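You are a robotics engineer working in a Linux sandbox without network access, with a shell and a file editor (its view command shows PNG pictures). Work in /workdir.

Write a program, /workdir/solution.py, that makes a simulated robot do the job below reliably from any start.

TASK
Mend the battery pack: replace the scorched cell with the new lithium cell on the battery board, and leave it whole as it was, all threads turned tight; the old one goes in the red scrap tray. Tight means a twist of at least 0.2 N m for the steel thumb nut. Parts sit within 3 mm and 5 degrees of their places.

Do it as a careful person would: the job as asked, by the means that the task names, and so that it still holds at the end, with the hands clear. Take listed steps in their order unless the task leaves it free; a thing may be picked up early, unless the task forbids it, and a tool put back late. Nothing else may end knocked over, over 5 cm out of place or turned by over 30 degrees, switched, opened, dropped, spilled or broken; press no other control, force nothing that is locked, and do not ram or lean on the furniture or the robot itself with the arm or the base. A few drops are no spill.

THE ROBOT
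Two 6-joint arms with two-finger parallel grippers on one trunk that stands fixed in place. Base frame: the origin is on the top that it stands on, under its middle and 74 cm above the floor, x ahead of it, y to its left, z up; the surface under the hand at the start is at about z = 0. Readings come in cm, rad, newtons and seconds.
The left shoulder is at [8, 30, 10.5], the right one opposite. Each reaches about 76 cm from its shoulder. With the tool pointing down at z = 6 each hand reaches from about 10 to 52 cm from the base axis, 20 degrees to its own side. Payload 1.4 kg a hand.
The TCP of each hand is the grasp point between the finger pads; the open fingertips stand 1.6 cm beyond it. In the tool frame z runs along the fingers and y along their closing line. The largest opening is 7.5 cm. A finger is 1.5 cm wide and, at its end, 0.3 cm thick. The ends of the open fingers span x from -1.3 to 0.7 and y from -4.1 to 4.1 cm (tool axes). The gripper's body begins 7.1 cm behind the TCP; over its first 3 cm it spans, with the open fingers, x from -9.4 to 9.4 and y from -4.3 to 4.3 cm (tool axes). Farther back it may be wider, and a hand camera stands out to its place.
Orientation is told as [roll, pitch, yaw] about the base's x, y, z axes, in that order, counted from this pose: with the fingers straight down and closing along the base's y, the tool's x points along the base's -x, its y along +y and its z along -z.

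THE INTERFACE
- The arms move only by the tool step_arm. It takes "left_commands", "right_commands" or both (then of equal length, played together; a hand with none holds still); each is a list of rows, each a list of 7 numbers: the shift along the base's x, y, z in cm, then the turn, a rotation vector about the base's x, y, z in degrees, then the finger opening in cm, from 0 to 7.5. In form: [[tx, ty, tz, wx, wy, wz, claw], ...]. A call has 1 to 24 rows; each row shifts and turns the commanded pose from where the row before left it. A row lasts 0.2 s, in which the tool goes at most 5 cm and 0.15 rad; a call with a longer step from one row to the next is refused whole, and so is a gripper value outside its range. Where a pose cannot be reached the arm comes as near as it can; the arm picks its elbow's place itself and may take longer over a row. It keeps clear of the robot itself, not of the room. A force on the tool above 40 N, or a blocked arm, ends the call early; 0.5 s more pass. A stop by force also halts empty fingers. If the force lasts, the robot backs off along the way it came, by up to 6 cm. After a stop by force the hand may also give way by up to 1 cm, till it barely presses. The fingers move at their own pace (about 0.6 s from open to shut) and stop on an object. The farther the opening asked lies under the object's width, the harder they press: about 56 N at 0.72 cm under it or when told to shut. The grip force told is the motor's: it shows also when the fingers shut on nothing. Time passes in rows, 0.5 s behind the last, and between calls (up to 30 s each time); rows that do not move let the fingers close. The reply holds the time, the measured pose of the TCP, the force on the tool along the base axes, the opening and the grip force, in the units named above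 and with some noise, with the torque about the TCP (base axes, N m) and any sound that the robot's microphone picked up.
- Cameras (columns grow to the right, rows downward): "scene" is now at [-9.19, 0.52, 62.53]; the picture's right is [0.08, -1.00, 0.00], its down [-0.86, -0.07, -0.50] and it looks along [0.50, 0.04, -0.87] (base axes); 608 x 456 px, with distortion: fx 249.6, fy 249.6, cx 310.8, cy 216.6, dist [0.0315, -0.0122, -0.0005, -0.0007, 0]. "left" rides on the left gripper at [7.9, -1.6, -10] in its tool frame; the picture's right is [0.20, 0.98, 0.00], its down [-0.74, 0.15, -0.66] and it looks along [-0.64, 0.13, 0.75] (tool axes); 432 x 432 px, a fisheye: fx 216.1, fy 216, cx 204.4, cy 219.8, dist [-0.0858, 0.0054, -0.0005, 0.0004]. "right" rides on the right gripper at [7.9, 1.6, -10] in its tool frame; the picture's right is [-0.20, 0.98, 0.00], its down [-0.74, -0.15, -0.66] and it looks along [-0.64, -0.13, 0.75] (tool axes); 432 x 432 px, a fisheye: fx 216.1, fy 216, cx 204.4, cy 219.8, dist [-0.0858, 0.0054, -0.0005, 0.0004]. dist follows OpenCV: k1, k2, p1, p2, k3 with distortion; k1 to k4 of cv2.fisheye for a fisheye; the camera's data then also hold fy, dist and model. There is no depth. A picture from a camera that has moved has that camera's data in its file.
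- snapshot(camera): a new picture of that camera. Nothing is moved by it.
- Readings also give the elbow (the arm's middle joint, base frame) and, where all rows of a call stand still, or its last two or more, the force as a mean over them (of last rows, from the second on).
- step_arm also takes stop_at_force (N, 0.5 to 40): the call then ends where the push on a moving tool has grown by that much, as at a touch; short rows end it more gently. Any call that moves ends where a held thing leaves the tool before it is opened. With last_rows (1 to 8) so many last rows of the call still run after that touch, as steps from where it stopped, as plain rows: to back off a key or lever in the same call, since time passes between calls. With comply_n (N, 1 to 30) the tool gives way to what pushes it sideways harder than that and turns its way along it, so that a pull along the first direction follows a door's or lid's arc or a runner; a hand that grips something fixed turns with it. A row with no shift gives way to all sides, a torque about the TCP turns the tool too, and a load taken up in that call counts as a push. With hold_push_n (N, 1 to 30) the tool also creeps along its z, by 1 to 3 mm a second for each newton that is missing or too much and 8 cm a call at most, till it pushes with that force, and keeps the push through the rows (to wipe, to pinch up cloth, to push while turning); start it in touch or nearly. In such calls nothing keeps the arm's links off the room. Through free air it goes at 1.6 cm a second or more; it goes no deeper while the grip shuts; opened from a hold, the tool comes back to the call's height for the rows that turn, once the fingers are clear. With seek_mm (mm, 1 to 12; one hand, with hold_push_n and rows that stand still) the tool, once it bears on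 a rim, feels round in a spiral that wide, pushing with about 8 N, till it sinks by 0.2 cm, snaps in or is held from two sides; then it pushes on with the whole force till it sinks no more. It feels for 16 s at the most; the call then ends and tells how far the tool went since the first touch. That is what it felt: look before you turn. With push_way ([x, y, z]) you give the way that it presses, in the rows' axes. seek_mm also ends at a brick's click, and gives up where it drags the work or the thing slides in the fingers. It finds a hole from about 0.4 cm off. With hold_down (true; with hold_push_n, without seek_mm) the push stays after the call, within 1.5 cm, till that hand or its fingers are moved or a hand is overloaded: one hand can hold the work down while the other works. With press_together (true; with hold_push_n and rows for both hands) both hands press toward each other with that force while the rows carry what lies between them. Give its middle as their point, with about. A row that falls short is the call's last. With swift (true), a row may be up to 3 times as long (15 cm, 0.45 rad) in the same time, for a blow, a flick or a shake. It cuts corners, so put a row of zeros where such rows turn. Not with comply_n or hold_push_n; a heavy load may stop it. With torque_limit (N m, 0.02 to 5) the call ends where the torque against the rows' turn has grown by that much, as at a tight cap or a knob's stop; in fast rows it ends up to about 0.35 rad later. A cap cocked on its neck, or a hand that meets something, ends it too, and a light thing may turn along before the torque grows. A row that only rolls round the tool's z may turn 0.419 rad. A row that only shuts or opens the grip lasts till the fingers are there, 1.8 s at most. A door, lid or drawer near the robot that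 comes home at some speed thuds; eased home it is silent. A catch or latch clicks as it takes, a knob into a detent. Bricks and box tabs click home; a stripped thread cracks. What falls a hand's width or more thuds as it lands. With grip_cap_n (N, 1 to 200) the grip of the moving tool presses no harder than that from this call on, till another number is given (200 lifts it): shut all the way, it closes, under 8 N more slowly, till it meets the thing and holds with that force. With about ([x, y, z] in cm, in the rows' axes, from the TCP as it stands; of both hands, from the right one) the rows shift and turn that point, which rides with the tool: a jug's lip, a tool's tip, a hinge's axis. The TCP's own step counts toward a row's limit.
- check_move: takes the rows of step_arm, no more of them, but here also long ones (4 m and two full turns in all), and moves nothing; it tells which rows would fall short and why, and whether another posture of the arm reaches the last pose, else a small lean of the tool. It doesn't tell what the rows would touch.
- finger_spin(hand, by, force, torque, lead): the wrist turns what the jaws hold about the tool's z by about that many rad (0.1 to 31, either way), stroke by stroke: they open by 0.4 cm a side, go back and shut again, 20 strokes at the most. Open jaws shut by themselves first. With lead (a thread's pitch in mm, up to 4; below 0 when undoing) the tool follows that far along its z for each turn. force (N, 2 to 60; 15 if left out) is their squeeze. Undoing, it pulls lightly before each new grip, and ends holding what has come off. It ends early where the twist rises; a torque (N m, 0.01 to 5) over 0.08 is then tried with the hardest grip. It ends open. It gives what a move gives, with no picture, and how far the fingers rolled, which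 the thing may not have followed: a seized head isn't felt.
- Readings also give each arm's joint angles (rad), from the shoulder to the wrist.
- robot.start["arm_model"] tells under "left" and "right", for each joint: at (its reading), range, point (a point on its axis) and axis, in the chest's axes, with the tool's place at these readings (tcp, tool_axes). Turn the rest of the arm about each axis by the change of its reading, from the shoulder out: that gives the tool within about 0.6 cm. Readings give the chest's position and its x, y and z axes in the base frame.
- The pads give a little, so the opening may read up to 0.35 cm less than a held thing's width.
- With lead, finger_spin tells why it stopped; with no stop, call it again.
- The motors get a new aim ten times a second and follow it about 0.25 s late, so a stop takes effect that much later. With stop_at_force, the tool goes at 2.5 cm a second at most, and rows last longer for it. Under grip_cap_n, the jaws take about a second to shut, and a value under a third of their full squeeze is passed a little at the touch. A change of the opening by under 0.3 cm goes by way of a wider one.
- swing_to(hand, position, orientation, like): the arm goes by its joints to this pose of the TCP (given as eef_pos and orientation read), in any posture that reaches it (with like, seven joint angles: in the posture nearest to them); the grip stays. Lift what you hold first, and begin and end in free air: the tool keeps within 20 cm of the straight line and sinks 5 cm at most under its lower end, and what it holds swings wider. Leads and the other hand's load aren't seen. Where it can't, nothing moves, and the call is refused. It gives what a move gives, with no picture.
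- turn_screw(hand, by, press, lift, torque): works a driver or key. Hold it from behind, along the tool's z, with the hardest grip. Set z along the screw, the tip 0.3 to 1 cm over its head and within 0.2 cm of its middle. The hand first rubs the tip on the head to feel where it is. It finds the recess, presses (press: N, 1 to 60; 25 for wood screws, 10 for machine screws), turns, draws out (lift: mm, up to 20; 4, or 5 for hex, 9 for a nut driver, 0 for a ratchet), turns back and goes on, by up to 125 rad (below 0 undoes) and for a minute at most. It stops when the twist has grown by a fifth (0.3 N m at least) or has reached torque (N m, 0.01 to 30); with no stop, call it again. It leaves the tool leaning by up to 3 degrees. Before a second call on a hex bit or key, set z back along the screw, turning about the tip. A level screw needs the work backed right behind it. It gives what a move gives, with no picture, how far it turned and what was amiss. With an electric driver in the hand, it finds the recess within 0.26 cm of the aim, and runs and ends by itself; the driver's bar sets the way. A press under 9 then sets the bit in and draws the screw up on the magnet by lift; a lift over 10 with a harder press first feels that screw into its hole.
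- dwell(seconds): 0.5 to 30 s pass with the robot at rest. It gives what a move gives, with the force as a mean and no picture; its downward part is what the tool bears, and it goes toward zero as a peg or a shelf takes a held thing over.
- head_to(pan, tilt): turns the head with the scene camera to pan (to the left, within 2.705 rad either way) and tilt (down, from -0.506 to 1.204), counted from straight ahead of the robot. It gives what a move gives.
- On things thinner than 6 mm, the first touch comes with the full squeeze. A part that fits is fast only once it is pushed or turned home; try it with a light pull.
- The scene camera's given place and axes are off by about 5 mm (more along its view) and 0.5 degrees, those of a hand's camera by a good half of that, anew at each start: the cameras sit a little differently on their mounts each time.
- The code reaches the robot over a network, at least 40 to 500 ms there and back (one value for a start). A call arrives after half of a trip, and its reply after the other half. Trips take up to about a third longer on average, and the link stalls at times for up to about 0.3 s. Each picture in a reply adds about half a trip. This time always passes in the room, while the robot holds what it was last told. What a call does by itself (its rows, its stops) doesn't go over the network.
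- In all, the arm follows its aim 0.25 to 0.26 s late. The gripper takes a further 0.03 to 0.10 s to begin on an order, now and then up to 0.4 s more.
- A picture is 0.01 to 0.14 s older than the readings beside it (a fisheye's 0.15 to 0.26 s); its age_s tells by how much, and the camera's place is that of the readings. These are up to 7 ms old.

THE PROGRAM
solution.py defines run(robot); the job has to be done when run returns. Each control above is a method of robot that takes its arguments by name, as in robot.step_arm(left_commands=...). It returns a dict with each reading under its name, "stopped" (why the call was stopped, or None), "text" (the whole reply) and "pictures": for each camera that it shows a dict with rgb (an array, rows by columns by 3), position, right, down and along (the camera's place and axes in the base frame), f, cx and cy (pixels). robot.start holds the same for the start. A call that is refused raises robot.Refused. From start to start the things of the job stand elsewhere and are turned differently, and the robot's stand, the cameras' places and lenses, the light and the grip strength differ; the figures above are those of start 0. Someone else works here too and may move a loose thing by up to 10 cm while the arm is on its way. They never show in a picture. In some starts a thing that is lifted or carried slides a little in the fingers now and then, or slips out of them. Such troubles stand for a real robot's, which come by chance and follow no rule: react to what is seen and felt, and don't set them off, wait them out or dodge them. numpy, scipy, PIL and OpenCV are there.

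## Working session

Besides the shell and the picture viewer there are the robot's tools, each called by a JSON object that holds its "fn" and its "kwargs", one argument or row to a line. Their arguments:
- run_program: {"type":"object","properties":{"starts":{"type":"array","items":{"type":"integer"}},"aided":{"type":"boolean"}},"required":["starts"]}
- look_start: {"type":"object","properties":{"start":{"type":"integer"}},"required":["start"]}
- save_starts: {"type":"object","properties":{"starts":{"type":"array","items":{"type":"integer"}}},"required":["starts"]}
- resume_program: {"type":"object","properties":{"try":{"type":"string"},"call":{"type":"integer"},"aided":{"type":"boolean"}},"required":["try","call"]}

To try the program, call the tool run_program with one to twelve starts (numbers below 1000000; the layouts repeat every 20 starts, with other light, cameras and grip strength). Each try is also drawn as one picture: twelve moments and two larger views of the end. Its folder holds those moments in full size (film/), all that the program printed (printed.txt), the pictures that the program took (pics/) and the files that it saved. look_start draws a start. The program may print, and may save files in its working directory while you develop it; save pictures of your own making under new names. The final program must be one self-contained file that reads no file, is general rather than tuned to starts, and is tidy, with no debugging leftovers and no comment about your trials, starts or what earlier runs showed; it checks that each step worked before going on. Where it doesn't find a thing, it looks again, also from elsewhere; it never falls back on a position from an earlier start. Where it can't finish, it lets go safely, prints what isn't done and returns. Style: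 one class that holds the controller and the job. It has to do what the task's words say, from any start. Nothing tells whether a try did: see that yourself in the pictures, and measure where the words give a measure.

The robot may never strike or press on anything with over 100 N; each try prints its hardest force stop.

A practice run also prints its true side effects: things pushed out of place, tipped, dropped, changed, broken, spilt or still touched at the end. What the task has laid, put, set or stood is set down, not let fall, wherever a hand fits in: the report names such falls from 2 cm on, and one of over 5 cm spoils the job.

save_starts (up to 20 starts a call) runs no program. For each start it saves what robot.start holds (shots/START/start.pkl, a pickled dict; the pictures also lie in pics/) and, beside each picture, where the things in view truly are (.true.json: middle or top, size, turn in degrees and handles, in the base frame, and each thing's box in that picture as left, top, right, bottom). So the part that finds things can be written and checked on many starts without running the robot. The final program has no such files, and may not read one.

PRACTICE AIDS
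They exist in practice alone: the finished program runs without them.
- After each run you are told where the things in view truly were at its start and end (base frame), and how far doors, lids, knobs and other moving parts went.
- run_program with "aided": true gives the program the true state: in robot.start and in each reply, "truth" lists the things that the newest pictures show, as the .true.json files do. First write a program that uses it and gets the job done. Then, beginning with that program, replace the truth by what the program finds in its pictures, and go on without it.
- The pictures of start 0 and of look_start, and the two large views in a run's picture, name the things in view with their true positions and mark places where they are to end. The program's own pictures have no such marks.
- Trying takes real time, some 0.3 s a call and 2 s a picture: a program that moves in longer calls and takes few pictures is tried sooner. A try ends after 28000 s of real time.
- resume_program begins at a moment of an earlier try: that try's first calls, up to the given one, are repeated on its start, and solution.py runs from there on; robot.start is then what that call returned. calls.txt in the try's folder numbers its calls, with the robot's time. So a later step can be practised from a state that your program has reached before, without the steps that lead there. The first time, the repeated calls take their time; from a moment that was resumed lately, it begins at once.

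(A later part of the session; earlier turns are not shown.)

```bash
cd /workdir; sed -n 800,1220p dev/sol.py
```

```text
        """Bears down or, below zero, pulls upward. Tells how far the hand rose."""
        before = self.where(hand)
        self.follow(hand, [hand.q], still=3, push=force)
        return self.where(hand)[2, 3] - before[2, 3]

    def trim(self, hand, point, goal, within=.045, tries=8, yaw=None):
        """Brings a point of the tool to the goal with shoulder and wrist alone; returns what is left."""
        lead = np.zeros(6)
        for n in range(tries + 1):
            T, J = self.model(hand, hand.q)
            arm = T[:3, :3] @ point
            J = np.vstack([J[:3] + np.cross(J[3:].T, arm).T, J[5]])
            off = np.r_[goal - T[:3, 3] - arm, 0 if yaw is None else wrapped(yaw - yaw_of(T))]
            used = np.array([True, True, abs(off[2]) > 3 * within, yaw is not None])
            want, joints = np.zeros(6), np.array([3, 4, 1, 5])[used]
            want[joints] = np.linalg.solve(J[used][:, joints], off[used])
            want *= abs(want) * LEVER > within
            if n == tries or not want.any() or norm(hand.force) > 8:
                return off
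            way, before = np.sign(want), hand.q
            lead = want + way * np.maximum(.8 * hand.play, way * lead)
            self.play(hand, [before + hand.sag + lead] * 2)
            lead -= hand.q - before

    # ---------------------------------------------------------------- finding things

    def columns(self, points, *but):
        """For each solid, taken as a column on the mat, how far the points lie beside it, and its top."""
        for frame, box in self.solids(*but):
            heights = apply(frame, lattice(*zip(*box)))[:, 2]
            local = apply(inv(frame), points * [1, 1, 0] + [0, 0, heights.mean()])
            level = abs(frame[2, :3]) < .7
            yield norm(np.maximum(0, np.maximum(box[0] - local, local - box[1])) * level, axis=-1), heights.max()

    def room(self, points, *but):
        """For each point the distance to the nearest thing."""
        return np.min([np.hypot(beside, np.maximum(0, points[..., 2] - top))
                       for beside, top in self.columns(points, *but)], 0)

    def floor(self, places, thing):
        """The height on which a thing would rest at each place; nan where another thing is in its way."""
        away = [thing, *[hand.load for hand in self.hands], *[self.old] * (thing is self.tray)]
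        on_mat = ((places > MAT[0]) & (places < MAT[1]))[:, :2].all(1)
        floor = np.max([MAT_TOP * on_mat] + [top * (beside < .3) for beside, top in self.columns(places, *away)], 0)
        if thing.kind is CELL and self.old is not None and self.old.seat is None and self.new.seat is None:
            floor[norm((places - (self.pack @ self.old.place)[:3, 3])[:, :2], axis=1) < .6] = SLOT_FLOOR
        for other in self.nuts:
            if other.T is not None and all(other is not one for one in away):
                floor[norm((places - other.T[:3, 3])[:, :2], axis=1) < 1.8] = np.nan
        return floor

    def rests(self, thing):
        """The ways in which a thing can rest on a level floor."""
        if thing.kind is CELL:
            return [np.eye(4)] + [spin(yaw) @ tilted(np.pi / 2) for yaw in ALL_YAWS]
        if thing.kind is NUT:
            return [np.eye(4), tilted(np.pi)] + [spin(yaw) @ tilted(np.pi / 2) for yaw in ALL_YAWS[::2]]
        return [spin(yaw) for yaw in np.arange(0, np.pi, .13 if thing.kind is BAR else .26)]

    def likeness(self, view, thing, poses, strict=False):
        """How much the picture looks like the thing at each of these like poses; if strict, hidden parts are left out."""
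        score, eye, rest = np.ones(len(poses)), inv(view.T)[:3, 3], poses[0]
        if thing.kind is CELL:
            poses = faced(poses, eye)
        for marks, colour in marks_of(thing, rest):
            hopeful = score > .15
            points = spread_over(poses[hopeful], marks)
            pixels = project(view.pic, apply(view.T, points))
            seen = sample(view.free, pixels) * (not strict or self.in_sight(points, eye, thing))
            score[hopeful] *= (sample(view.maps[colour], pixels) * seen).sum(1) / seen.sum(1).clip(.7 * len(marks))
        hopeful = score > .15
        if thing.kind is NUT and lies(NUT, rest):
            around = poses[hopeful, None, :3, 3] + arc(2., .3, ANY, 12)[:, :3]
            score[hopeful] *= .9 * sample(view.maps[BLUE], project(view.pic, apply(view.T, around))).mean(1) ** 2
        elif thing.kind is NUT:
            score[hopeful] *= self.disc_likeness(view, poses[hopeful])
        return score * (score > .15)

    def disc_likeness(self, view, poses):
        """How clearly a level nut stands out all round, and shows its dark hole, at each of these poses."""
        def tones(points):
            return sample(view.rgb, project(view.pic, points @ np.swapaxes(T[:, :3, :3], 1, 2) + T[:, None, :3, 3]))

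        T, up, angles = view.T @ poses, np.array([0, 0, 1.]), ALL_YAWS[::2, None]
        sight = unit(inv(T)[:, None, :3, 3])
        side = unit(np.cross(sight, [0, .01, 1]))
        ways = np.cos(angles) * side + np.sin(angles) * np.cross(sight, side)
        rim, face = NUT.half[0] * unit(ways * [1, 1, 0]), NUT.half[2] * up * np.sign(sight)
        inside = tones(.65 * rim + up * (NUT.waist + DISC / 2 * np.clip(2 * sight, -1, 1)))
        around = tones(rim + .45 * ways + up * (NUT.waist + DISC / 2 * np.sign(ways)))
        ring, hole = (tones(face + arc(radius, 0, ANY, 6)[:, :3]).mean(1) for radius in (.6, .1))
        uneven = 6 + norm(inside - inside.mean(1, keepdims=True), axis=2).mean(1)
        step, pit = np.sort(norm(around - inside, axis=2)).T[1:7], (ring - hole).sum(1).clip(0)
        return (step / (step + uneven)).mean(0) * (.5 + .7 * pit / (pit + uneven))

    def fit_thing(self, view, thing, T, spread, reaches):
        """Fits a thing's pose, starting from T; the spread counts along the board's axes."""
        fit = self.align(view, lambda x: [view.T @ nudge(x, T[:3, 3]) @ T],
                         [lambda eye: self.thing_outline(thing, T, eye)], spread, reaches)
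        fit.T = inv(view.T) @ fit.T
        return fit

    def clearness(self, view, thing, T):
        """Counts the edges that a thing at T has in the picture, less those that it should have and has not."""
        def step(way, side):
            return norm(sum(sample(view.rgb, at + .7 * way + s * side) - sample(view.rgb, at - .7 * way + s * side)
                            for s in (-1, 0, 1)), axis=1) / 3

        rows = carried(view.T @ T, self.thing_outline(thing, T, inv(view.T @ T)[:3, 3]))
        at = project(view.pic, rows[:, :3])
        along = unit(project(view.pic, rows[:, :3] + .02 * rows[:, 3:6]) - at)
        across = along[:, ::-1] * [1, -1]
        edge, grain = step(across, along), step(along, across / 2)
        return (edge / (edge + grain + 4) - .38) @ (sample(view.free, at) > .9)

    def places(self, thing, within=None, but=()):
        """Points on the floor where a loose thing may be: on and around the mat, or within some cm of its last place."""
        places = lattice(*[np.arange(low - 8, high + 8, thing.kind.step) for low, high in np.array(MAT).T[:2]], [0])
        if within:
            places = places[norm(places[:, :2] - thing.T[:2, 3], axis=1) < within]
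        for p in but:
            places = places[norm(places[:, :2] - p[:2], axis=1) > 2]
        places[:, 2] = self.floor(places, thing)
        return places[places[:, 2] <= (MAT_TOP if thing.kind is TRAY else STUD_TOP)]

    def guesses(self, views, thing, places, rests, alike=.8):
        """The likeliest poses of a loose thing, each with its likeness; near ones with axes this alike count as one."""
        poses, scores, guesses = [], [], []
        for rest in rests if len(places) else ():
            some = np.tile(rest, (len(places), 1, 1))
            some[:, :3, 3] = places + [0, 0, height(thing.kind, rest)]
            some = some[np.argsort(-sum(self.likeness(view, thing, some) for view in views))[:150]]
            poses += list(some)
            scores += list(np.prod([self.likeness(view, thing, some, True) for view in views], 0) ** (1 / len(views)))
        poses, scores = np.array(poses), np.array(scores)
        while len(guesses) < 10 and (scores > .25).any():
            T = poses[scores.argmax()]
            guesses.append((scores.max(), T))
            scores[(norm(poses[:, :3, 3] - T[:3, 3], axis=1) < 2) & (poses[:, :3, 2] @ T[:3, 2] > alike)] = 0
        return guesses

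    def match(self, view, thing, T):
        """The best fit of a resting thing near T."""
        size = view.pic['f'] / norm(apply(view.T, T[:3, 3]))
        fits = [self.fit_thing(view, thing, T, [.5, .5, 0, 0, 0, .15], [*np.ceil(size * np.array(reaches)), 1.5])
                for reaches in ((.6, .3), (.25, .25))]
        for fit in fits:
            fit.merit = .25 + self.clearness(view, thing, fit.T) / 25 if thing.kind is NUT else fit.share
        return max(fits, key=lambda fit: fit.merit * (fit.good >= 15))

    def find(self, views, thing, guesses, least):
        """Keeps the best of the guessed poses of a thing if its edges fit the views with this merit at the least."""
        best, most = None, 2 * least
        for score, T in guesses:
            fits = [self.match(view, thing, T) for view in views]
            fit, merit = max(fits, key=lambda fit: fit.merit), score + np.mean([fit.merit for fit in fits])
            if fit.good >= 15 and fit.merit > least and merit > most:
                best, most = fit.T, merit
        if best is not None:
            turned = thing.T is not None and not thing.kind.round and best[:3, 1] @ thing.T[:3, 1] < 0
            thing.T = best @ spin(np.pi * turned)
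        return best is not None

    def spot(self, view, thing, but=()):
        """Looks for a loose thing all over one view; a nut needs no more than a hint, as it is examined after."""
        alike, least = (-2, .35) if thing.kind is NUT else (.8, .575)
        guesses = self.guesses([view], thing, self.places(thing, but=but), self.rests(thing), alike)
        return self.find([view], thing, guesses, least)

    def scene_view(self):
        pic = self.robot.snapshot(camera='scene')['pictures']['scene']
        view = self.make_view(pic, inv(camera_pose(pic)) @ self.board)
        view.T = self.locate(view, view.T, [1, 1, 1, .015, .015, .02], (5, 3, 2, 1.5), (0, 0, 0)).T
        return view

    def find_pack(self):
        """Looks whether the pack has been moved, and where to."""
        self.make_way(None)
        view, steps = self.scene_view(), np.arange(-12, 12.1, .75)
        packs = np.array([shift(x, y) @ self.pack @ spin(yaw) for x, y, yaw in lattice(steps, steps, steps[::2] / 15)])
        best = packs[self.blue_score(view, view.T @ packs, box_outline(PLATE, None, -BLUE, .8)).argmax()]
        fits = [self.align(view, lambda x: [view.T @ T @ nudge(x)], [self.pack_outline], [.5, .5, 0, 0, 0, .05],
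                           (3, 2, 1.5)) for T in (self.pack, best)]
        if fits[1].good > 1.3 * fits[0].good or fits[0].share > .5:
            self.pack = inv(view.T) @ max(fits, key=lambda fit: fit.good).T
        for hand in self.hands:
            self.carry(hand)

    def close_views(self, p, *but):
        """Views of the point p from the free hands, each from another side."""
        yaws = ALL_YAWS
        for lean, hand in product((.35, .1, .55), self.by_distance(p)):
            while hand.load is None:
                poses = [self.raised(hand, tool_pose(p + [0, 0, 7], yaw, lean)) for yaw in yaws]
                poses = [T for T in poses if self.in_sight(p[None], (T @ inv(hand.mount))[:3, 3], *but)[0]]
                tool = self.choose(hand, poses, 7.5)
                if tool is None:
                    break
                self.travel(hand, tool, claw=7.5)
                yield self.look(hand)
                yaws = yaws[np.cos(yaws - yaw_of(tool)) < .4]

    def glances(self):
        """Views of the board: from the head, then from the hands around the pack and all over the mat."""
        self.make_way(None)
        yield self.scene_view()
        for x, y in ((-4, -4), (4, -4), (4, 5), (-4, 5), (-6, 20), (8, 20), (-6, -20), (8, -20), (3, 33), (3, -33)):
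            yield from islice(self.close_views(np.array([x, y, 3.])), 1)

    def examine(self, thing):
        """Looks from close by whether a loose thing is near its last place, and how it rests there."""
        views = list(islice(self.close_views(thing.T[:3, 3], thing), 2 if thing.kind is NUT else 1))
        if not views:
            return thing.kind is TRAY
        return self.find(views, thing, self.guesses(views, thing, self.places(thing, 2.5), self.rests(thing)), .55)

    def seek(self, thing):
        """Looks for a loose thing where it was last and then all over the board."""
        if thing.T is not None and self.examine(thing):
            return
        thing.T, refuted = None, []
        for view in self.glances():
            for _ in range(3):
                if not self.spot(view, thing, refuted):
                    break
                if self.examine(thing):
                    return
                refuted.append(thing.T[:3, 3])
                thing.T = None
        raise RuntimeError(f'the {thing.name} is not to be seen')

    def still_there(self, view, thing):
        """Measures a loose thing's pose anew; returns False if it should be in sight and is not."""
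        T = view.T @ thing.T
        pixels = project(view.pic, apply(T, self.thing_outline(thing, thing.T, inv(T)[:3, 3])[:, :3]))
        rests = [pose(thing.T)] if thing.kind.round else self.rests(thing)
        guesses = [(.5, thing.T), *self.guesses([view], thing, self.places(thing, 1.5), rests)]
        return self.find([view], thing, guesses, .45) or (sample(view.free, pixels) > .9).sum() < 25

    def shows(self, view, cell, heights, colour):
        """How much of a colour the near side of a cell shows at these heights; nan where it is hidden."""
        eye = inv(view.T)[:3, 3]
        points = apply(faced(cell.T, eye), lattice([CELL.half[0]], [0], heights))
        pixels = project(view.pic, apply(view.T, points))
        seen = self.in_sight(points, eye, cell) & (sample(view.free, pixels) > .9)
        return sample(view.maps[colour], pixels)[seen].mean() if seen.sum() > 1 else np.nan

    def find_scorched(self):
        """Finds the one cell in the pack whose wrapper has lost its green."""
        for view in self.glances():
            green = np.array([self.shows(view, cell, np.linspace(-1.5, 1.5, 7), GREEN) for cell in self.cells])
            if (green < .25).sum() == 1 and (green > .5).sum() == len(green) - 1:
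                self.old = self.cells[green.argmin()]
                self.old.name, self.old.colour, self.new.place = 'scorched cell', ANY, self.old.place
                return
        raise RuntimeError('no single cell looks scorched')

    def check_hold(self, hand, view):
        """Measures where the load lies in the fingers, in case it has slid; returns whether that worked."""
        def grip(x, drop):
            return shift(*-(drop + x[6]) * view.tool[2, :3]) @ nudge(x, TIP - [0, 0, .5]) @ hand.grip

        thing, T = hand.load, view.tool @ hand.grip
        girth = .03 * thing.kind.round    # a round thing looks a little thinner than it is
        drops = np.arange(0, thing.kind.depth, .7)
        trials = [(0, [.02, .03, .02, .005, .003, .005, .03], (2, 1.5)),
                  *[(drop, [.08, .05, .08, .015, .08, .015, .5], (9, 6, 4, 2, 1.5)) for drop in drops]]
        same, *others = (
            self.align(view, lambda x: [hand.mount @ grip(x, drop) @ np.diag([1 + x[7], 1 + x[7], 1, 1])],
                       [lambda eye: self.thing_outline(thing, T, eye)], [*spread, girth], reaches)
            for drop, spread, reaches in trials)
        drop, slid = max(zip(drops, others), key=lambda pair: pair[1].share)
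        if slid.share > max(.55, same.share + (.23 if thing.kind is NUT else .15)) and slid.good > 15:
            hand.grip = grip(slid.x, drop)
            self.carry(hand)
        return max(same.share, slid.share) > .45

    # ---------------------------------------------------------------- moving things

    def bulk(self, hand):
        """Points on the gripper and its load, in the tool frame."""
        if hand.load is None:
            return hull(hand.claw)
        return np.vstack([hull(hand.width), apply(hand.grip, corners(hand.load.kind, 2.))])

    def raised(self, hand, T):
        """The tool's pose T, lifted till gripper and load clear everything."""
        return shift(z=max(0, CLEAR - apply(T, self.bulk(hand))[:, 2].min())) @ T

    def route(self, hand, goal):
        """Poses from over the hand's place to over the goal. A load stays low, so that it cannot fall far."""
        start = self.where(hand)
        if hand.load is None:
            return [self.raised(hand, start), self.raised(hand, goal)]
        poses = np.array([start] + [self.model(hand, q)[0] for q in self.path(hand, goal, 2.5, hand.q)])
        points, places = spread_over(poses, self.bulk(hand)), poses[:, :3, 3]
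        ground = np.max([top * (beside < 2.5) for beside, top in self.columns(points, hand.load)], 0)
        rises = (ground.clip(MAT_TOP + 1.2) + 1.8 - points[..., 2]).max(1)
        rises[[0, -1]] = rises[[0, -1]].clip(0)
        heights = (places[:, 2] + rises - 1.5 * norm(places[:, None, :2] - places[:, :2], axis=2)).max(1)
        return [pose(T, [*T[:2, 3], z]) for T, z in zip(poses, heights)]

    def travel(self, hand, goal, claw=None):
        """Goes to the goal at a height that clears everything, with the other hand out of the way."""
        self.make_way(hand)
        hand.away = True
        above, *onward = self.route(hand, goal)
        if above[2, 3] > self.where(hand)[2, 3] + .3:
            self.move(hand, above, pace=1.5, still=0)
        self.move(hand, *onward, goal, claw=claw)

    def rise(self, hand):
        self.move(hand, self.route(hand, self.where(hand))[0], pace=1.5)

    def make_way(self, hand):
        for other in self.hands:
            if other is not hand:
                self.go_home(other)

    def go_home(self, hand):
        if hand.away:
            home = self.raised(hand, self.model(hand, hand.zero)[0])
            self.move(hand, *self.route(hand, home))
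            hand.away = False

    def by_distance(self, *points):
        return sorted(self.hands, key=lambda hand: max(norm(self.offset(hand, p)) for p in points))

    def choose(self, hand, poses, width, *but, room=0.):
        """Of these poses of the tool, the one in reach that leaves most room around the gripper."""
        points, options = hull(width), []
        tools = spread_over(np.reshape(poses, (-1, 4, 4)), points)
        for T, free, heights in zip(poses, self.room(tools, *but), tools[..., 2] - MAT_TOP):
            if free.min() >= room and np.minimum(free, heights)[points[:, 2] < -1].min() > .5:
                roll = yaw_of(T) - self.bearing(hand, T[:3, 3])
                options.append((-min(2.5, free.min()) - .4 * np.cos(roll), T))
        for _, T in sorted(options, key=lambda option: option[0]):
            if self.reaches(hand, T) and self.reaches(hand, shift(z=3) @ T):
                self.make_way(hand)
                if self.passes(hand, T):
                    return T
        return None

    def placings(self, kind, grip, T, yaws):
        """The poses of the tool that bring a thing with this grip to T; for a round thing one at each yaw."""
        tool = T @ inv(grip)
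        return [nudge([0, 0, 0, 0, 0, yaw - yaw_of(tool)], T[:3, 3]) @ tool for yaw in yaws] if kind.round else [tool]

    def grasp_at(self, kind, T, yaw, lean):
        """The tool's pose for gripping a thing at T."""
        if not toppled(kind, T):
            return tool_pose(T[:3, 3] + [0, 0, height(kind, T) - kind.depth], yaw, lean) @ shift(*-TIP)
        tool = tool_pose(apply(T, [0, 0, kind.waist]), yaw, lean) @ shift(*-PAD)
        lowest = apply(tool, [TIP - [.8, 0, 0], TIP + [.8, 0, 0]])[:, 2].min()
        return shift(z=max(0, T[2, 3] - height(kind, T) + .15 - lowest)) @ tool

    def yaws(self, thing):
        """The yaws of the tool at which a thing can be gripped."""
        if lies(thing.kind, thing.T):
            return np.arctan2(thing.T[1, 2], thing.T[0, 2]) + np.array([0, np.pi])
        if thing.kind.round and thing.seat is None:
            return ALL_YAWS
        return yaw_of(thing.T if thing.seat is None else self.pack) + ACROSS

    def askew(self, thing, tool):
        """By how much the tool is turned against the nearest yaw at which it grips a thing squarely."""
        return min(wrapped(yaw_of(tool) - self.yaws(thing)), key=abs)

    def pick(self, hand, thing, grasp):
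        """Grips a thing from above and lifts it."""
        kind, width, askew = thing.kind, 2 * thing.kind.half[0], self.askew(thing, grasp)
        over = shift(z=kind.depth + 1.3)
        self.travel(hand, self.raised(hand, over @ grasp), claw=width + 2.4)
        for near in (False, True):
            if near:
                self.move(hand, over @ grasp)
            view = self.look(hand)
            if thing.seat is not None and not view.shows_pack:
                raise RuntimeError('the pack is not where it was')
            if thing.seat is None and not self.still_there(view, thing):
                thing.T = None
                raise RuntimeError(f'the {thing.name} is not where it was')
            grasp = self.grasp_at(kind, thing.T, yaw_of(grasp) + askew - self.askew(thing, grasp), lean_of(grasp))
        self.move(hand, grasp, pace=.7, still=3)
        self.trim(hand, TIP, apply(grasp, TIP), .07, 4)
        if not (self.shut(hand, width, 40) and self.lift(hand, thing)):
            self.rest(hand, width + 2.4)
            if thing.seat is None:
                thing.T = None
            raise RuntimeError(f'the {thing.name} could not be lifted')

    def shut(self, hand, width, force):
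        self.rest(hand, 0., 2, grip_cap_n=force)
        return abs(hand.width - width) < .35

    def lift(self, hand, thing):
        """Notes how the thing lies in the fingers and raises it straight up."""
        view = self.look(hand, touching=True)
        if thing.seat is None:
            T = nudge([0, 0, 0, 0, 0, self.askew(thing, view.tool)], apply(view.tool, PAD)) @ thing.T
            T[:2, 3] = apply(view.tool, apply(inv(view.tool), T[:3, 3]) * [1, 0, 1])[:2]
            fit = self.fit_thing(view, thing, T, [.3, .3, 0, 0, 0, .05], (6, 3, 2, 1.5))
            thing.T = fit.T if fit.share > .5 else T
        if thing.kind.round and not lies(thing.kind, thing.T):
            thing.T = thing.T @ spin(yaw_of(inv(thing.T) @ view.tool))
        start, seat = self.where(hand), thing.seat
        hand.load, thing.seat = thing, None
        hand.grip = hand.first_grip = inv(view.tool) @ thing.T
        self.move(hand, shift(z=2.) @ start, pace=.4, push=0)
        if seat is not None and not (self.where(hand)[2, 3] > start[2, 3] + 1.2 and self.look(hand, True).shows_pack):
            self.move(hand, start, pace=.4, push=0)
            hand.load, thing.seat = None, seat
            return False
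        self.rise(hand)
        self.check_hold(hand, self.look(hand))
        return True

    def free_spot(self, hand, taker):
        """A pose of the hand's load on a free part of the mat, where the taker reaches it well; upright if it can be."""
        thing, kind = hand.load, hand.load.kind
        places = lattice(np.arange(MAT[0][0] + 3, MAT[1][0] - 2, 1.5), np.arange(MAT[0][1] + 3, MAT[1][1] - 2, 1.5), [0])
```

```bash
cd /workdir; sed -n 1220,1669p dev/sol.py
```

```text
        places = lattice(np.arange(MAT[0][0] + 3, MAT[1][0] - 2, 1.5), np.arange(MAT[0][1] + 3, MAT[1][1] - 2, 1.5), [0])
        stretch = np.max([abs(norm(self.offset(arm, places), axis=1) - 28) - 5 for arm in (hand, taker)], 0).clip(0)
        for angle in kind.tilts if kind.round else np.linspace(0, np.pi, 5):
            options = []
            for rest in map(tilted if kind.round else spin, {angle, -angle}):
                rest = shift(z=MAT_TOP + height(kind, rest)) @ rest
                points = places[:, None] + apply(rest, corners(kind, 2.))
                inside = ((points > np.add(MAT[0], 2)) & (points < np.add(MAT[1], -2)))[..., :2].all((1, 2))
                room = self.room(points, thing).min(1)
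                cost = .4 * stretch + .1 * norm(places, axis=1) - np.minimum(room, 4.5)
                options += [(cost[i], shift(*places[i]) @ rest) for i in np.flatnonzero(inside & (room > 2))]
            for _, T in sorted(options, key=lambda option: option[0])[:120]:
                tool = self.choose(hand, self.placings(kind, hand.grip, T, ALL_YAWS), 5., thing, room=1.5)
                if tool is not None:
                    return tool @ hand.grip
        raise RuntimeError(f'there is no free place for the {thing.name}')

    def set_down(self, hand, T):
        """Sets the load down at pose T, lets go and rises."""
        self.travel(hand, shift(z=2) @ T @ inv(hand.grip))
        self.check_hold(hand, self.look(hand))
        self.move(hand, shift(z=-.35) @ T @ inv(hand.grip), pace=.5, still=3, push=0)
        self.let_go(hand, T)

    def let_go(self, hand, T):
        thing, hand.load = hand.load, None
        self.rest(hand, 2 * thing.kind.half[0] + 2)
        thing.T = T
        self.move(hand, shift(z=3.5) @ self.where(hand), pace=1.)

    def park(self, hand, taker=None):
        thing = hand.load
        self.set_down(hand, self.free_spot(hand, taker or hand))
        if toppled(thing.kind, thing.T) or not self.still_there(self.look(hand), thing):
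            self.seek(thing)

    def empty_hands(self):
        for hand in self.hands:
            if hand.load is not None:
                self.park(hand)

    def tip_over(self, nut):
        """Pushes a nut that stands on its rim over with the shut fingers; onto its hub, if there is room for that."""
        top = nut.T[:3, 3] + [0, 0, .55]
        for way, lean, hand in product((-nut.T[:3, 2], nut.T[:3, 2]), (.2, .5, -.1), self.by_distance(top)):
            push = shift(*3 * way)
            starts = [tool_pose(top - 2.4 * way, yaw, lean) @ shift(*-TIP) for yaw in ALL_YAWS]
            starts = [T for T in starts if self.room(apply(push @ T, hull(0.)), nut).min() > .5]
            start = self.choose(hand, starts, 0., room=.3)
            if start is not None and self.reaches(hand, push @ start):
                self.travel(hand, shift(z=2) @ start, claw=.3)
                self.look(hand)
                self.move(hand, start, pace=.7)
                self.move(hand, push @ start, pace=.4)
                return self.seek(nut)
        raise RuntimeError(f'the {nut.name} stands on its rim, out of reach')

    def plan(self, hand, thing, T, yaws):
        """A grasp of the thing with which the hand can bring it to T at one of the yaws (or just lift it), or None."""
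        kind, claw, around = thing.kind, 2 * thing.kind.half[0] + 2.4, self.yaws(thing)
        if T is not None and abs(T[2, 2] - thing.T[2, 2]) > .2:
            return None
        leans = kind.leans + SPARE_LEANS * (T is None)
        groups = [[(yaw, lean) for yaw in around] for lean in leans]
        if T is None and lies(kind, thing.T):
            groups[:0] = [[one] for one in zip(around, RIGHTING_LEANS)]
            groups += [[(yaw + askew, lean) for yaw in around for askew in (-.4, .4)] for lean in leans]
        elif T is None and toppled(kind, thing.T):
            groups[:0] = [[(yaw, lean) for yaw in around] for lean in RIGHTING_LEANS]
        for group in groups if kind.round else [[one] for group in groups for one in group]:
            grasp = self.choose(hand, [self.grasp_at(kind, thing.T, *one) for one in group], claw, thing)
            if grasp is not None and (T is None or self.choose(
                    hand, self.placings(kind, inv(grasp) @ thing.T, T, yaws), claw, thing) is not None):
                return grasp
        return None

    def fetch(self, thing, T=None, yaws=ALL_YAWS, takers=None):
        """Picks a thing up with a hand that can bring it to T, if need be by way of the mat; returns that hand."""
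        self.empty_hands()
        for _ in range(8):
            if thing.T is None:
                self.seek(thing)
            if thing.kind is NUT and lies(NUT, thing.T):
                self.tip_over(thing)
                continue
            ends = [P[:3, 3] for P in (thing.T, T) if P is not None]
            options = [(hand, T) for hand in takers or self.by_distance(*ends)]
            for hand, goal in options + [(hand, None) for hand in self.by_distance(ends[0])]:
                grasp = self.plan(hand, thing, goal, yaws)
                if grasp is not None:
                    break
            else:
                break
            self.pick(hand, thing, grasp)
            if goal is T:
                return hand
            self.park(hand, (takers or self.by_distance(ends[-1]))[0])
        raise RuntimeError(f'the {thing.name} is out of reach')

    # ---------------------------------------------------------------- fitting things into the pack

    def line_up(self, hand, seat, yaw, fine=True):
        """Brings the load to a pose over the pack, going by what the hand's camera sees of both."""
        kind = hand.load.kind
        foot = [0, 0, -kind.half[2]]
        for _ in range(6):
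            view = self.look(hand)
            self.check_hold(hand, view)
            slid = gap(hand.grip, hand.first_grip)
            if norm(slid[:3]) > .6 * kind.depth or norm(slid[3:]) > kind.skew:
                raise RuntimeError(f'the {hand.load.name} has slid in the fingers')
            T = self.pack @ seat
            tool = self.placings(kind, hand.grip, T, [yaw])[0]
            off, tilt = apply(T, foot) - apply(hand.load.T, foot), norm(gap(tool, self.where(hand))[3:5])
            if not view.shows_pack:
                self.move(hand, shift(z=1.) @ self.where(hand), pace=.5)
            elif norm(off[:2]) < .5 and -.6 < off[2] < .25 and tilt < .035:
                if fine:
                    self.trim(hand, apply(hand.grip, foot), apply(T, foot), yaw=None if kind.round else yaw_of(tool))
                return
            else:
                if off[2] > -.8:
                    self.move(hand, shift(z=1.) @ tool, pace=.5)
                self.move(hand, tool, pace=.6, still=3)
        raise RuntimeError(f'the {hand.load.name} cannot be lined up with its place')

    def above_place(self, hand):
        """How far the load is above its place."""
        self.carry(hand)
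        return hand.load.T[2, 3] - hand.load.place[2, 3]

    def check_seat(self, hand, thing):
        """Looks whether a thing that was let go sits in its place."""
        def outline(eye):
            rows = self.thing_outline(thing, thing.T, eye)
            rows[:, 9] = ANY
            return rows

        thing.seat = thing.place
        for _ in range(3):
            view = self.look(hand)
            fit = self.align(view, lambda x: [view.T @ thing.T @ nudge(x)], [outline], [.08] * 3 + [.01] * 3, (3, 2, 1.5))
            if fit.share > .55:
                return
            self.move(hand, shift(z=2.5) @ self.where(hand), pace=1.)
        thing.seat = thing.T = None
        raise RuntimeError(f'the {thing.name} does not sit in its place')

    def insert(self, thing, depth):
        """Fetches a thing and lowers it into its place, which it enters depth cm higher up."""
        hand = self.fetch(thing, self.pack @ thing.place, ACROSS)
        kind = thing.kind
        tool = self.choose(hand, self.placings(kind, hand.grip, self.pack @ thing.place, ACROSS), 4., thing)
        if tool is None:
            raise RuntimeError(f'the place of the {thing.name} is out of reach')
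        self.travel(hand, self.raised(hand, tool))
        if kind is CELL:
            self.line_up(hand, shift(z=POST_TOP - SLOT_FLOOR + .8) @ thing.place, yaw_of(tool), fine=False)
        for x, y in AROUND:
            self.line_up(hand, shift(.12 * x, .12 * y, depth + .4) @ thing.place, yaw_of(tool))
            start = self.where(hand)
            self.move(hand, shift(z=-1.1) @ start, pace=.2, still=3, push=0)
            if self.above_place(hand) < depth - .3:
                self.move(hand, shift(z=-.3 - self.above_place(hand)) @ self.where(hand), pace=.25, push=0)
                self.press(hand, 6)
                if self.above_place(hand) < .25:
                    self.let_go(hand, self.pack @ thing.place)
                    return self.check_seat(hand, thing)
            self.move(hand, shift(z=1.) @ start, pace=.4, still=0)
        raise RuntimeError(f'the {thing.name} does not go into its place')

    # ---------------------------------------------------------------- the nuts

    def spin_pose(self, p, yaw, pivot=TIP):
        return tool_pose(p, yaw, SPIN_LEAN) @ shift(*-pivot)

    def tips_on(self, nut):
        return apply(self.pack @ nut.place, [0, 0, max(-.2, THREAD_PITCH * min(nut.turns, THREAD_TURNS) - .55)])

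    def spin_range(self, hand, nut):
        """The yaws between which the wrist can turn the fingers about a nut."""
        p, ends = self.tips_on(nut), []
        for way in (-1, 1):
            yaws = self.bearing(hand, p) + way * np.arange(STROKE / 2, .5, -.1)
            ends.append(next((yaw for yaw in yaws if self.reaches(hand, self.spin_pose(p, yaw + .05 * way))), yaws[-1]))
        return ends

    def yaw(self, hand, near):
        return near + wrapped(yaw_of(self.where(hand)) - near)

    def sweep(self, hand, p, start, end, pivot=TIP, drift=(0, 0, 0), pace=.145, **options):
        """Turns the fingers about the upright through p, with shoulder and elbow at rest."""
        path, q, z = [], hand.q, apply(self.where(hand), pivot)[2]
        n = int(np.ceil(abs(end - start) / pace + .5))
        for s in (np.arange(n) + .5) / (n - .5):
            goal = self.spin_pose([*p[:2], z] + s * np.array(drift), start + s * (end - start), pivot)
            q = self.solve(hand, goal, q, wrist=True)
            path.append(q)
        return self.follow(hand, path, **options)

    def surround(self, hand, nut, yaw):
        """Brings the open fingers to both sides of a nut on its stud."""
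        for _ in range(5):
            if not self.look(hand).shows_pack:
                self.move(hand, shift(z=1.8) @ self.where(hand), pace=1.)
                continue
            tips = self.tips_on(nut)
            goal, off = self.spin_pose(tips, yaw), tips - apply(self.where(hand), TIP)
            if norm(off[:2]) < .7 and abs(off[2]) < .6 and norm(gap(goal, self.where(hand))[3:5]) < .035:
                left = self.trim(hand, TIP, tips, .07, 4)
                if norm(left[:2]) < .3 and abs(left[2]) < .3:
                    return
            if off[2] > -1.:
                self.move(hand, shift(z=1.8) @ self.where(hand), pace=1.)
            if norm(off[:2]) > .4:
                self.move(hand, shift(z=1.8) @ goal)
            self.move(hand, goal, pace=.6, still=3)
        raise RuntimeError(f'the fingers do not settle around the {nut.name}')

    def grip_nut(self, hand, nut, yaw, force):
        """Lets go, winds the wrist back to yaw and grips the nut anew."""
        for _ in range(3):
            if hand.claw < NUT_CLAW:
                self.rest(hand, NUT_CLAW)
                self.sweep(hand, self.tips_on(nut), self.yaw(hand, self.bearing(hand, nut.T[:3, 3])), yaw, still=2)
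            self.surround(hand, nut, yaw)
            if self.shut(hand, 2 * NUT.half[0], force):
                return
        if hand.width < 1:
            nut.seat = nut.T = None
        raise RuntimeError(f'the {nut.name} cannot be gripped')

    def stroke(self, hand, nut, end, push=0, still=0, **options):
        """Turns the gripped nut, eases the pack back toward its place and counts the turns."""
        tool, p = self.where(hand), nut.T[:3, 3]
        pivot = apply(inv(tool), [*p[:2], apply(tool, TIP)[2]]) * [1, 0, 1]
        drift = np.clip(.7 * (apply(self.pack_place, nut.place[:3, 3]) - p), -.6, .6) * [1, 1, 0]
        drift *= nut.turns < THREAD_TURNS - .35
        start = self.yaw(hand, self.bearing(hand, p))
        done = self.sweep(hand, apply(tool, pivot), start, end, pivot, drift * abs(end - start) / STROKE,
                          still=still, push=push, **options)
        self.set_turns(nut, nut.turns + (self.yaw(hand, self.bearing(hand, p)) - start) / (2 * np.pi))
        return done

    def set_turns(self, nut, turns):
        nut.turns = turns
        nut.seat = shift(z=THREAD_PITCH * np.clip(turns, 0, THREAD_TURNS)) @ nut.place
        nut.T = self.pack @ nut.seat

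    def unscrew(self, nut):
        """Turns a nut off its stud and lifts it. The fingers let go only while the thread still holds it."""
        hand = self.by_distance(self.tips_on(nut))[0]
        low, high = self.spin_range(hand, nut)
        self.travel(hand, shift(z=2) @ self.spin_pose(self.tips_on(nut), low), claw=NUT_CLAW)
        last_grip = THREAD_TURNS - .25
        while nut.turns < THREAD_TURNS + 3:
            last = nut.turns > last_grip - .1
            self.grip_nut(hand, nut, low, 200 if nut.turns < .3 else 25)
            if not self.stroke(hand, nut, high if last else min(high, low + (last_grip - nut.turns) * 2 * np.pi)):
                raise RuntimeError(f'the {nut.name} does not turn')
            if last:
                self.rest(hand, rows=2)
                if self.lift(hand, nut):
                    return hand
        raise RuntimeError(f'the {nut.name} does not come off')

    def start_thread(self, hand, nut):
        """Sets the held nut on its stud and turns it till the thread holds it against a pull."""
        low, high = self.spin_range(hand, nut)
        over = shift(z=STUD_TOP - BAR_TOP + .35) @ nut.place
        self.travel(hand, self.raised(hand, self.placings(NUT, hand.grip, self.pack @ over, [high])[0]))
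        for x, y in AROUND[:4]:
            self.line_up(hand, shift(.12 * x, .12 * y) @ over, high)
            self.move(hand, shift(z=-.7) @ self.where(hand), pace=.2, push=0)
            self.press(hand, 4)
            self.set_turns(nut, THREAD_TURNS)
            self.stroke(hand, nut, low, push=4)
            self.rest(hand, rows=2)
            if self.press(hand, -6) < .6 or hand.force[2] < -5:
                self.rest(hand, rows=2)
                hand.load = None
                return
            nut.seat = None
            self.travel(hand, self.raised(hand, self.placings(NUT, hand.grip, self.pack @ over, [high])[0]))
        raise RuntimeError(f'the thread does not take the {nut.name}')

    def screw_on(self, nut):
        """Runs a nut down its stud and turns it tight."""
        hand = self.by_distance(self.tips_on(nut))[0]
        low, high = self.spin_range(hand, nut)
        if nut.seat is None:
            self.start_thread(self.fetch(nut, self.pack @ nut.place, [(low + high) / 2], [hand]), nut)
        else:
            self.travel(hand, shift(z=2) @ self.spin_pose(self.tips_on(nut), high), claw=NUT_CLAW)
        for _ in range(20):
            self.grip_nut(hand, nut, high, 25)
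            near = nut.turns < 1
            runs = self.stroke(hand, nut, low, push=6 * near, pace=.08 if near else .145, torque_limit=.15)
            snug = not runs or self.twist(hand) > .16
            self.rest(hand)
            if snug and nut.turns < 1 and self.tighten(hand, nut, (low + high) / 2 + .3):
                self.set_turns(nut, 0)
                return self.rise(hand)
        raise RuntimeError(f'the {nut.name} does not get tight')

    def twist(self, hand):
        return -hand.moment @ hand.command[:3, 2]

    def tighten(self, hand, nut, yaw):
        """Bears down on a nut and turns it in small steps; returns whether it came to the twist of a tight one."""
        self.grip_nut(hand, nut, yaw, 200)
        self.press(hand, HOLD_DOWN)
        for end in self.yaw(hand, yaw) - .05 * np.arange(1, 17):
            self.stroke(hand, nut, end, push=HOLD_DOWN, still=3)
            twist = self.twist(hand)
            if twist > TWIST:
                break
        self.stroke(hand, nut, end + .015, still=1)
        self.play(hand, [hand.aim], NUT_CLAW)
        return twist > TWIST

    # ---------------------------------------------------------------- the job

    def find_board(self):
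        """Looks for the board with the scene camera, if need be with the head turned."""
        for head in (None, (0., 1.05), (.3, 1.), (-.3, 1.), (0., .85), (0., 1.2)):
            if head:
                self.robot.head_to(pan=head[0], tilt=head[1])
            self.board = self.board_in(self.robot.snapshot(camera='scene')['pictures']['scene'])
            if self.board is not None:
                return
        raise RuntimeError('the board is not to be seen')

    def warm_up(self):
        """Finds the board and the loose things on it, and lets each hand learn where it is."""
        if self.board is None:
            self.find_board()
        view = self.scene_view()
        self.spot(view, self.tray)
        self.spot(view, self.new)
        for hand in self.hands:
            for x, y in ((-2, 14), (-4, 18), (0, 10)):
                p = np.array([x, y * hand.side, 16.])
                self.travel(hand, tool_pose(p, self.bearing(hand, p) / 2, .2), claw=7.5)
                if self.calibrate(hand):
                    break
            else:
                raise RuntimeError(f'the {hand.name} camera does not make out the board')
        self.pack_place = self.pack
        for thing in (self.new, self.tray):
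            if thing.T is None:
                self.seek(thing)

    def in_tray(self):
        """The pose of the scorched cell in the middle of the tray, upright or on its side as it is now."""
        rest = tilted(-np.sign(self.old.T[2, 0]) * np.pi / 2 * lies(CELL, self.old.T))
        return shift(*self.tray.T[:2, 3], TRAY_FLOOR + height(CELL, rest)) @ rest

    def scrapped(self):
        return (abs(apply(inv(self.tray.T), self.old.T[:3, 3])) < [3.5, 5, 2.6]).all()

    def scrap(self):
        """Sets the scorched cell down in the tray."""
        cell = self.old
        self.empty_hands()
        for thing in (self.tray, cell):
            if thing.T is None:
                self.seek(thing)
        if self.scrapped():
            return
        hand = self.fetch(cell, self.in_tray())
        for _ in range(4):
            planned = self.tray.T
            tool = self.choose(hand, self.placings(CELL, hand.grip, self.in_tray(), ALL_YAWS), 4., cell)
            if tool is None:
                raise RuntimeError('the tray is out of reach')
            self.travel(hand, self.raised(hand, tool))
            view = self.look(hand)
            self.check_hold(hand, view)
            if not (self.spot(view, self.tray) or self.still_there(view, self.tray)):
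                self.seek(self.tray)
            if norm(gap(self.tray.T, planned)[:3]) < 1.:
                self.set_down(hand, tool @ hand.grip)
                if not self.still_there(self.look(hand), cell):
                    self.seek(cell)
                if self.scrapped():
                    return
                raise RuntimeError('the scorched cell is not in the tray')
        raise RuntimeError('the tray does not stay in one place')

    def take_off(self, thing):
        """Takes a nut or the bar off the pack and lays it on the mat."""
        self.empty_hands()
        if thing.T is None:
            self.seek(thing)
        if thing.T[2, 3] > 5:
            self.park(self.unscrew(thing) if thing.kind is NUT and thing.seat is not None else self.fetch(thing))

    def back_off(self):
        """Opens the fingers that carry nothing and takes the hands away."""
        for hand in self.hands:
            if hand.load is None and hand.claw < 1:
                self.rest(hand)
                self.rest(hand, min(7.5, hand.width + 1.6))
            if hand.away:
                self.rise(hand)
        self.make_way(None)

    def attempt(self, step, *things):
        """Does a step, and begins it anew after a trouble. Returns the last trouble if it never worked."""
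        trouble = None
        for _ in range(6):
            try:
                if trouble and self.board is not None:
                    self.back_off()
                    self.find_pack()
                return step(*things)
            except (RuntimeError, ValueError, self.robot.Refused) as error:
                trouble = error
        return trouble

    def withdraw(self):
        """Sets down what the hands still hold and takes them away."""
        self.empty_hands()
        self.back_off()

    def mend(self):
        """Does the whole job, and prints what could not be done."""
        steps = [('find the things', self.warm_up), ('find the scorched cell', self.find_scorched),
                 *[(f'take off the {thing.name}', self.take_off, thing) for thing in (*self.nuts, self.bar)],
                 ('put the scorched cell in the tray', self.scrap),
                 ('put in the new cell', self.insert, self.new, SLOT_RIM - SLOT_FLOOR),
                 ('put back the contact bar', self.insert, self.bar, STUD_TOP - POST_TOP),
                 *[(f'screw on the {nut.name}', self.screw_on, nut) for nut in self.nuts]]
        while steps:
            what, *step = steps.pop(0)
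            trouble = self.attempt(*step)
            if trouble:
                print(f'Not done: {what} ({trouble}).')
                if step[0] != self.scrap or self.old.seat is not None:
                    break
        for what, *_ in steps:
            print(f'Not done: {what}.')
        trouble = self.attempt(self.withdraw)
        if trouble:
            print(f'Not done: take the hands away ({trouble}).')


def run(robot):
    PackMender(robot).mend()
```

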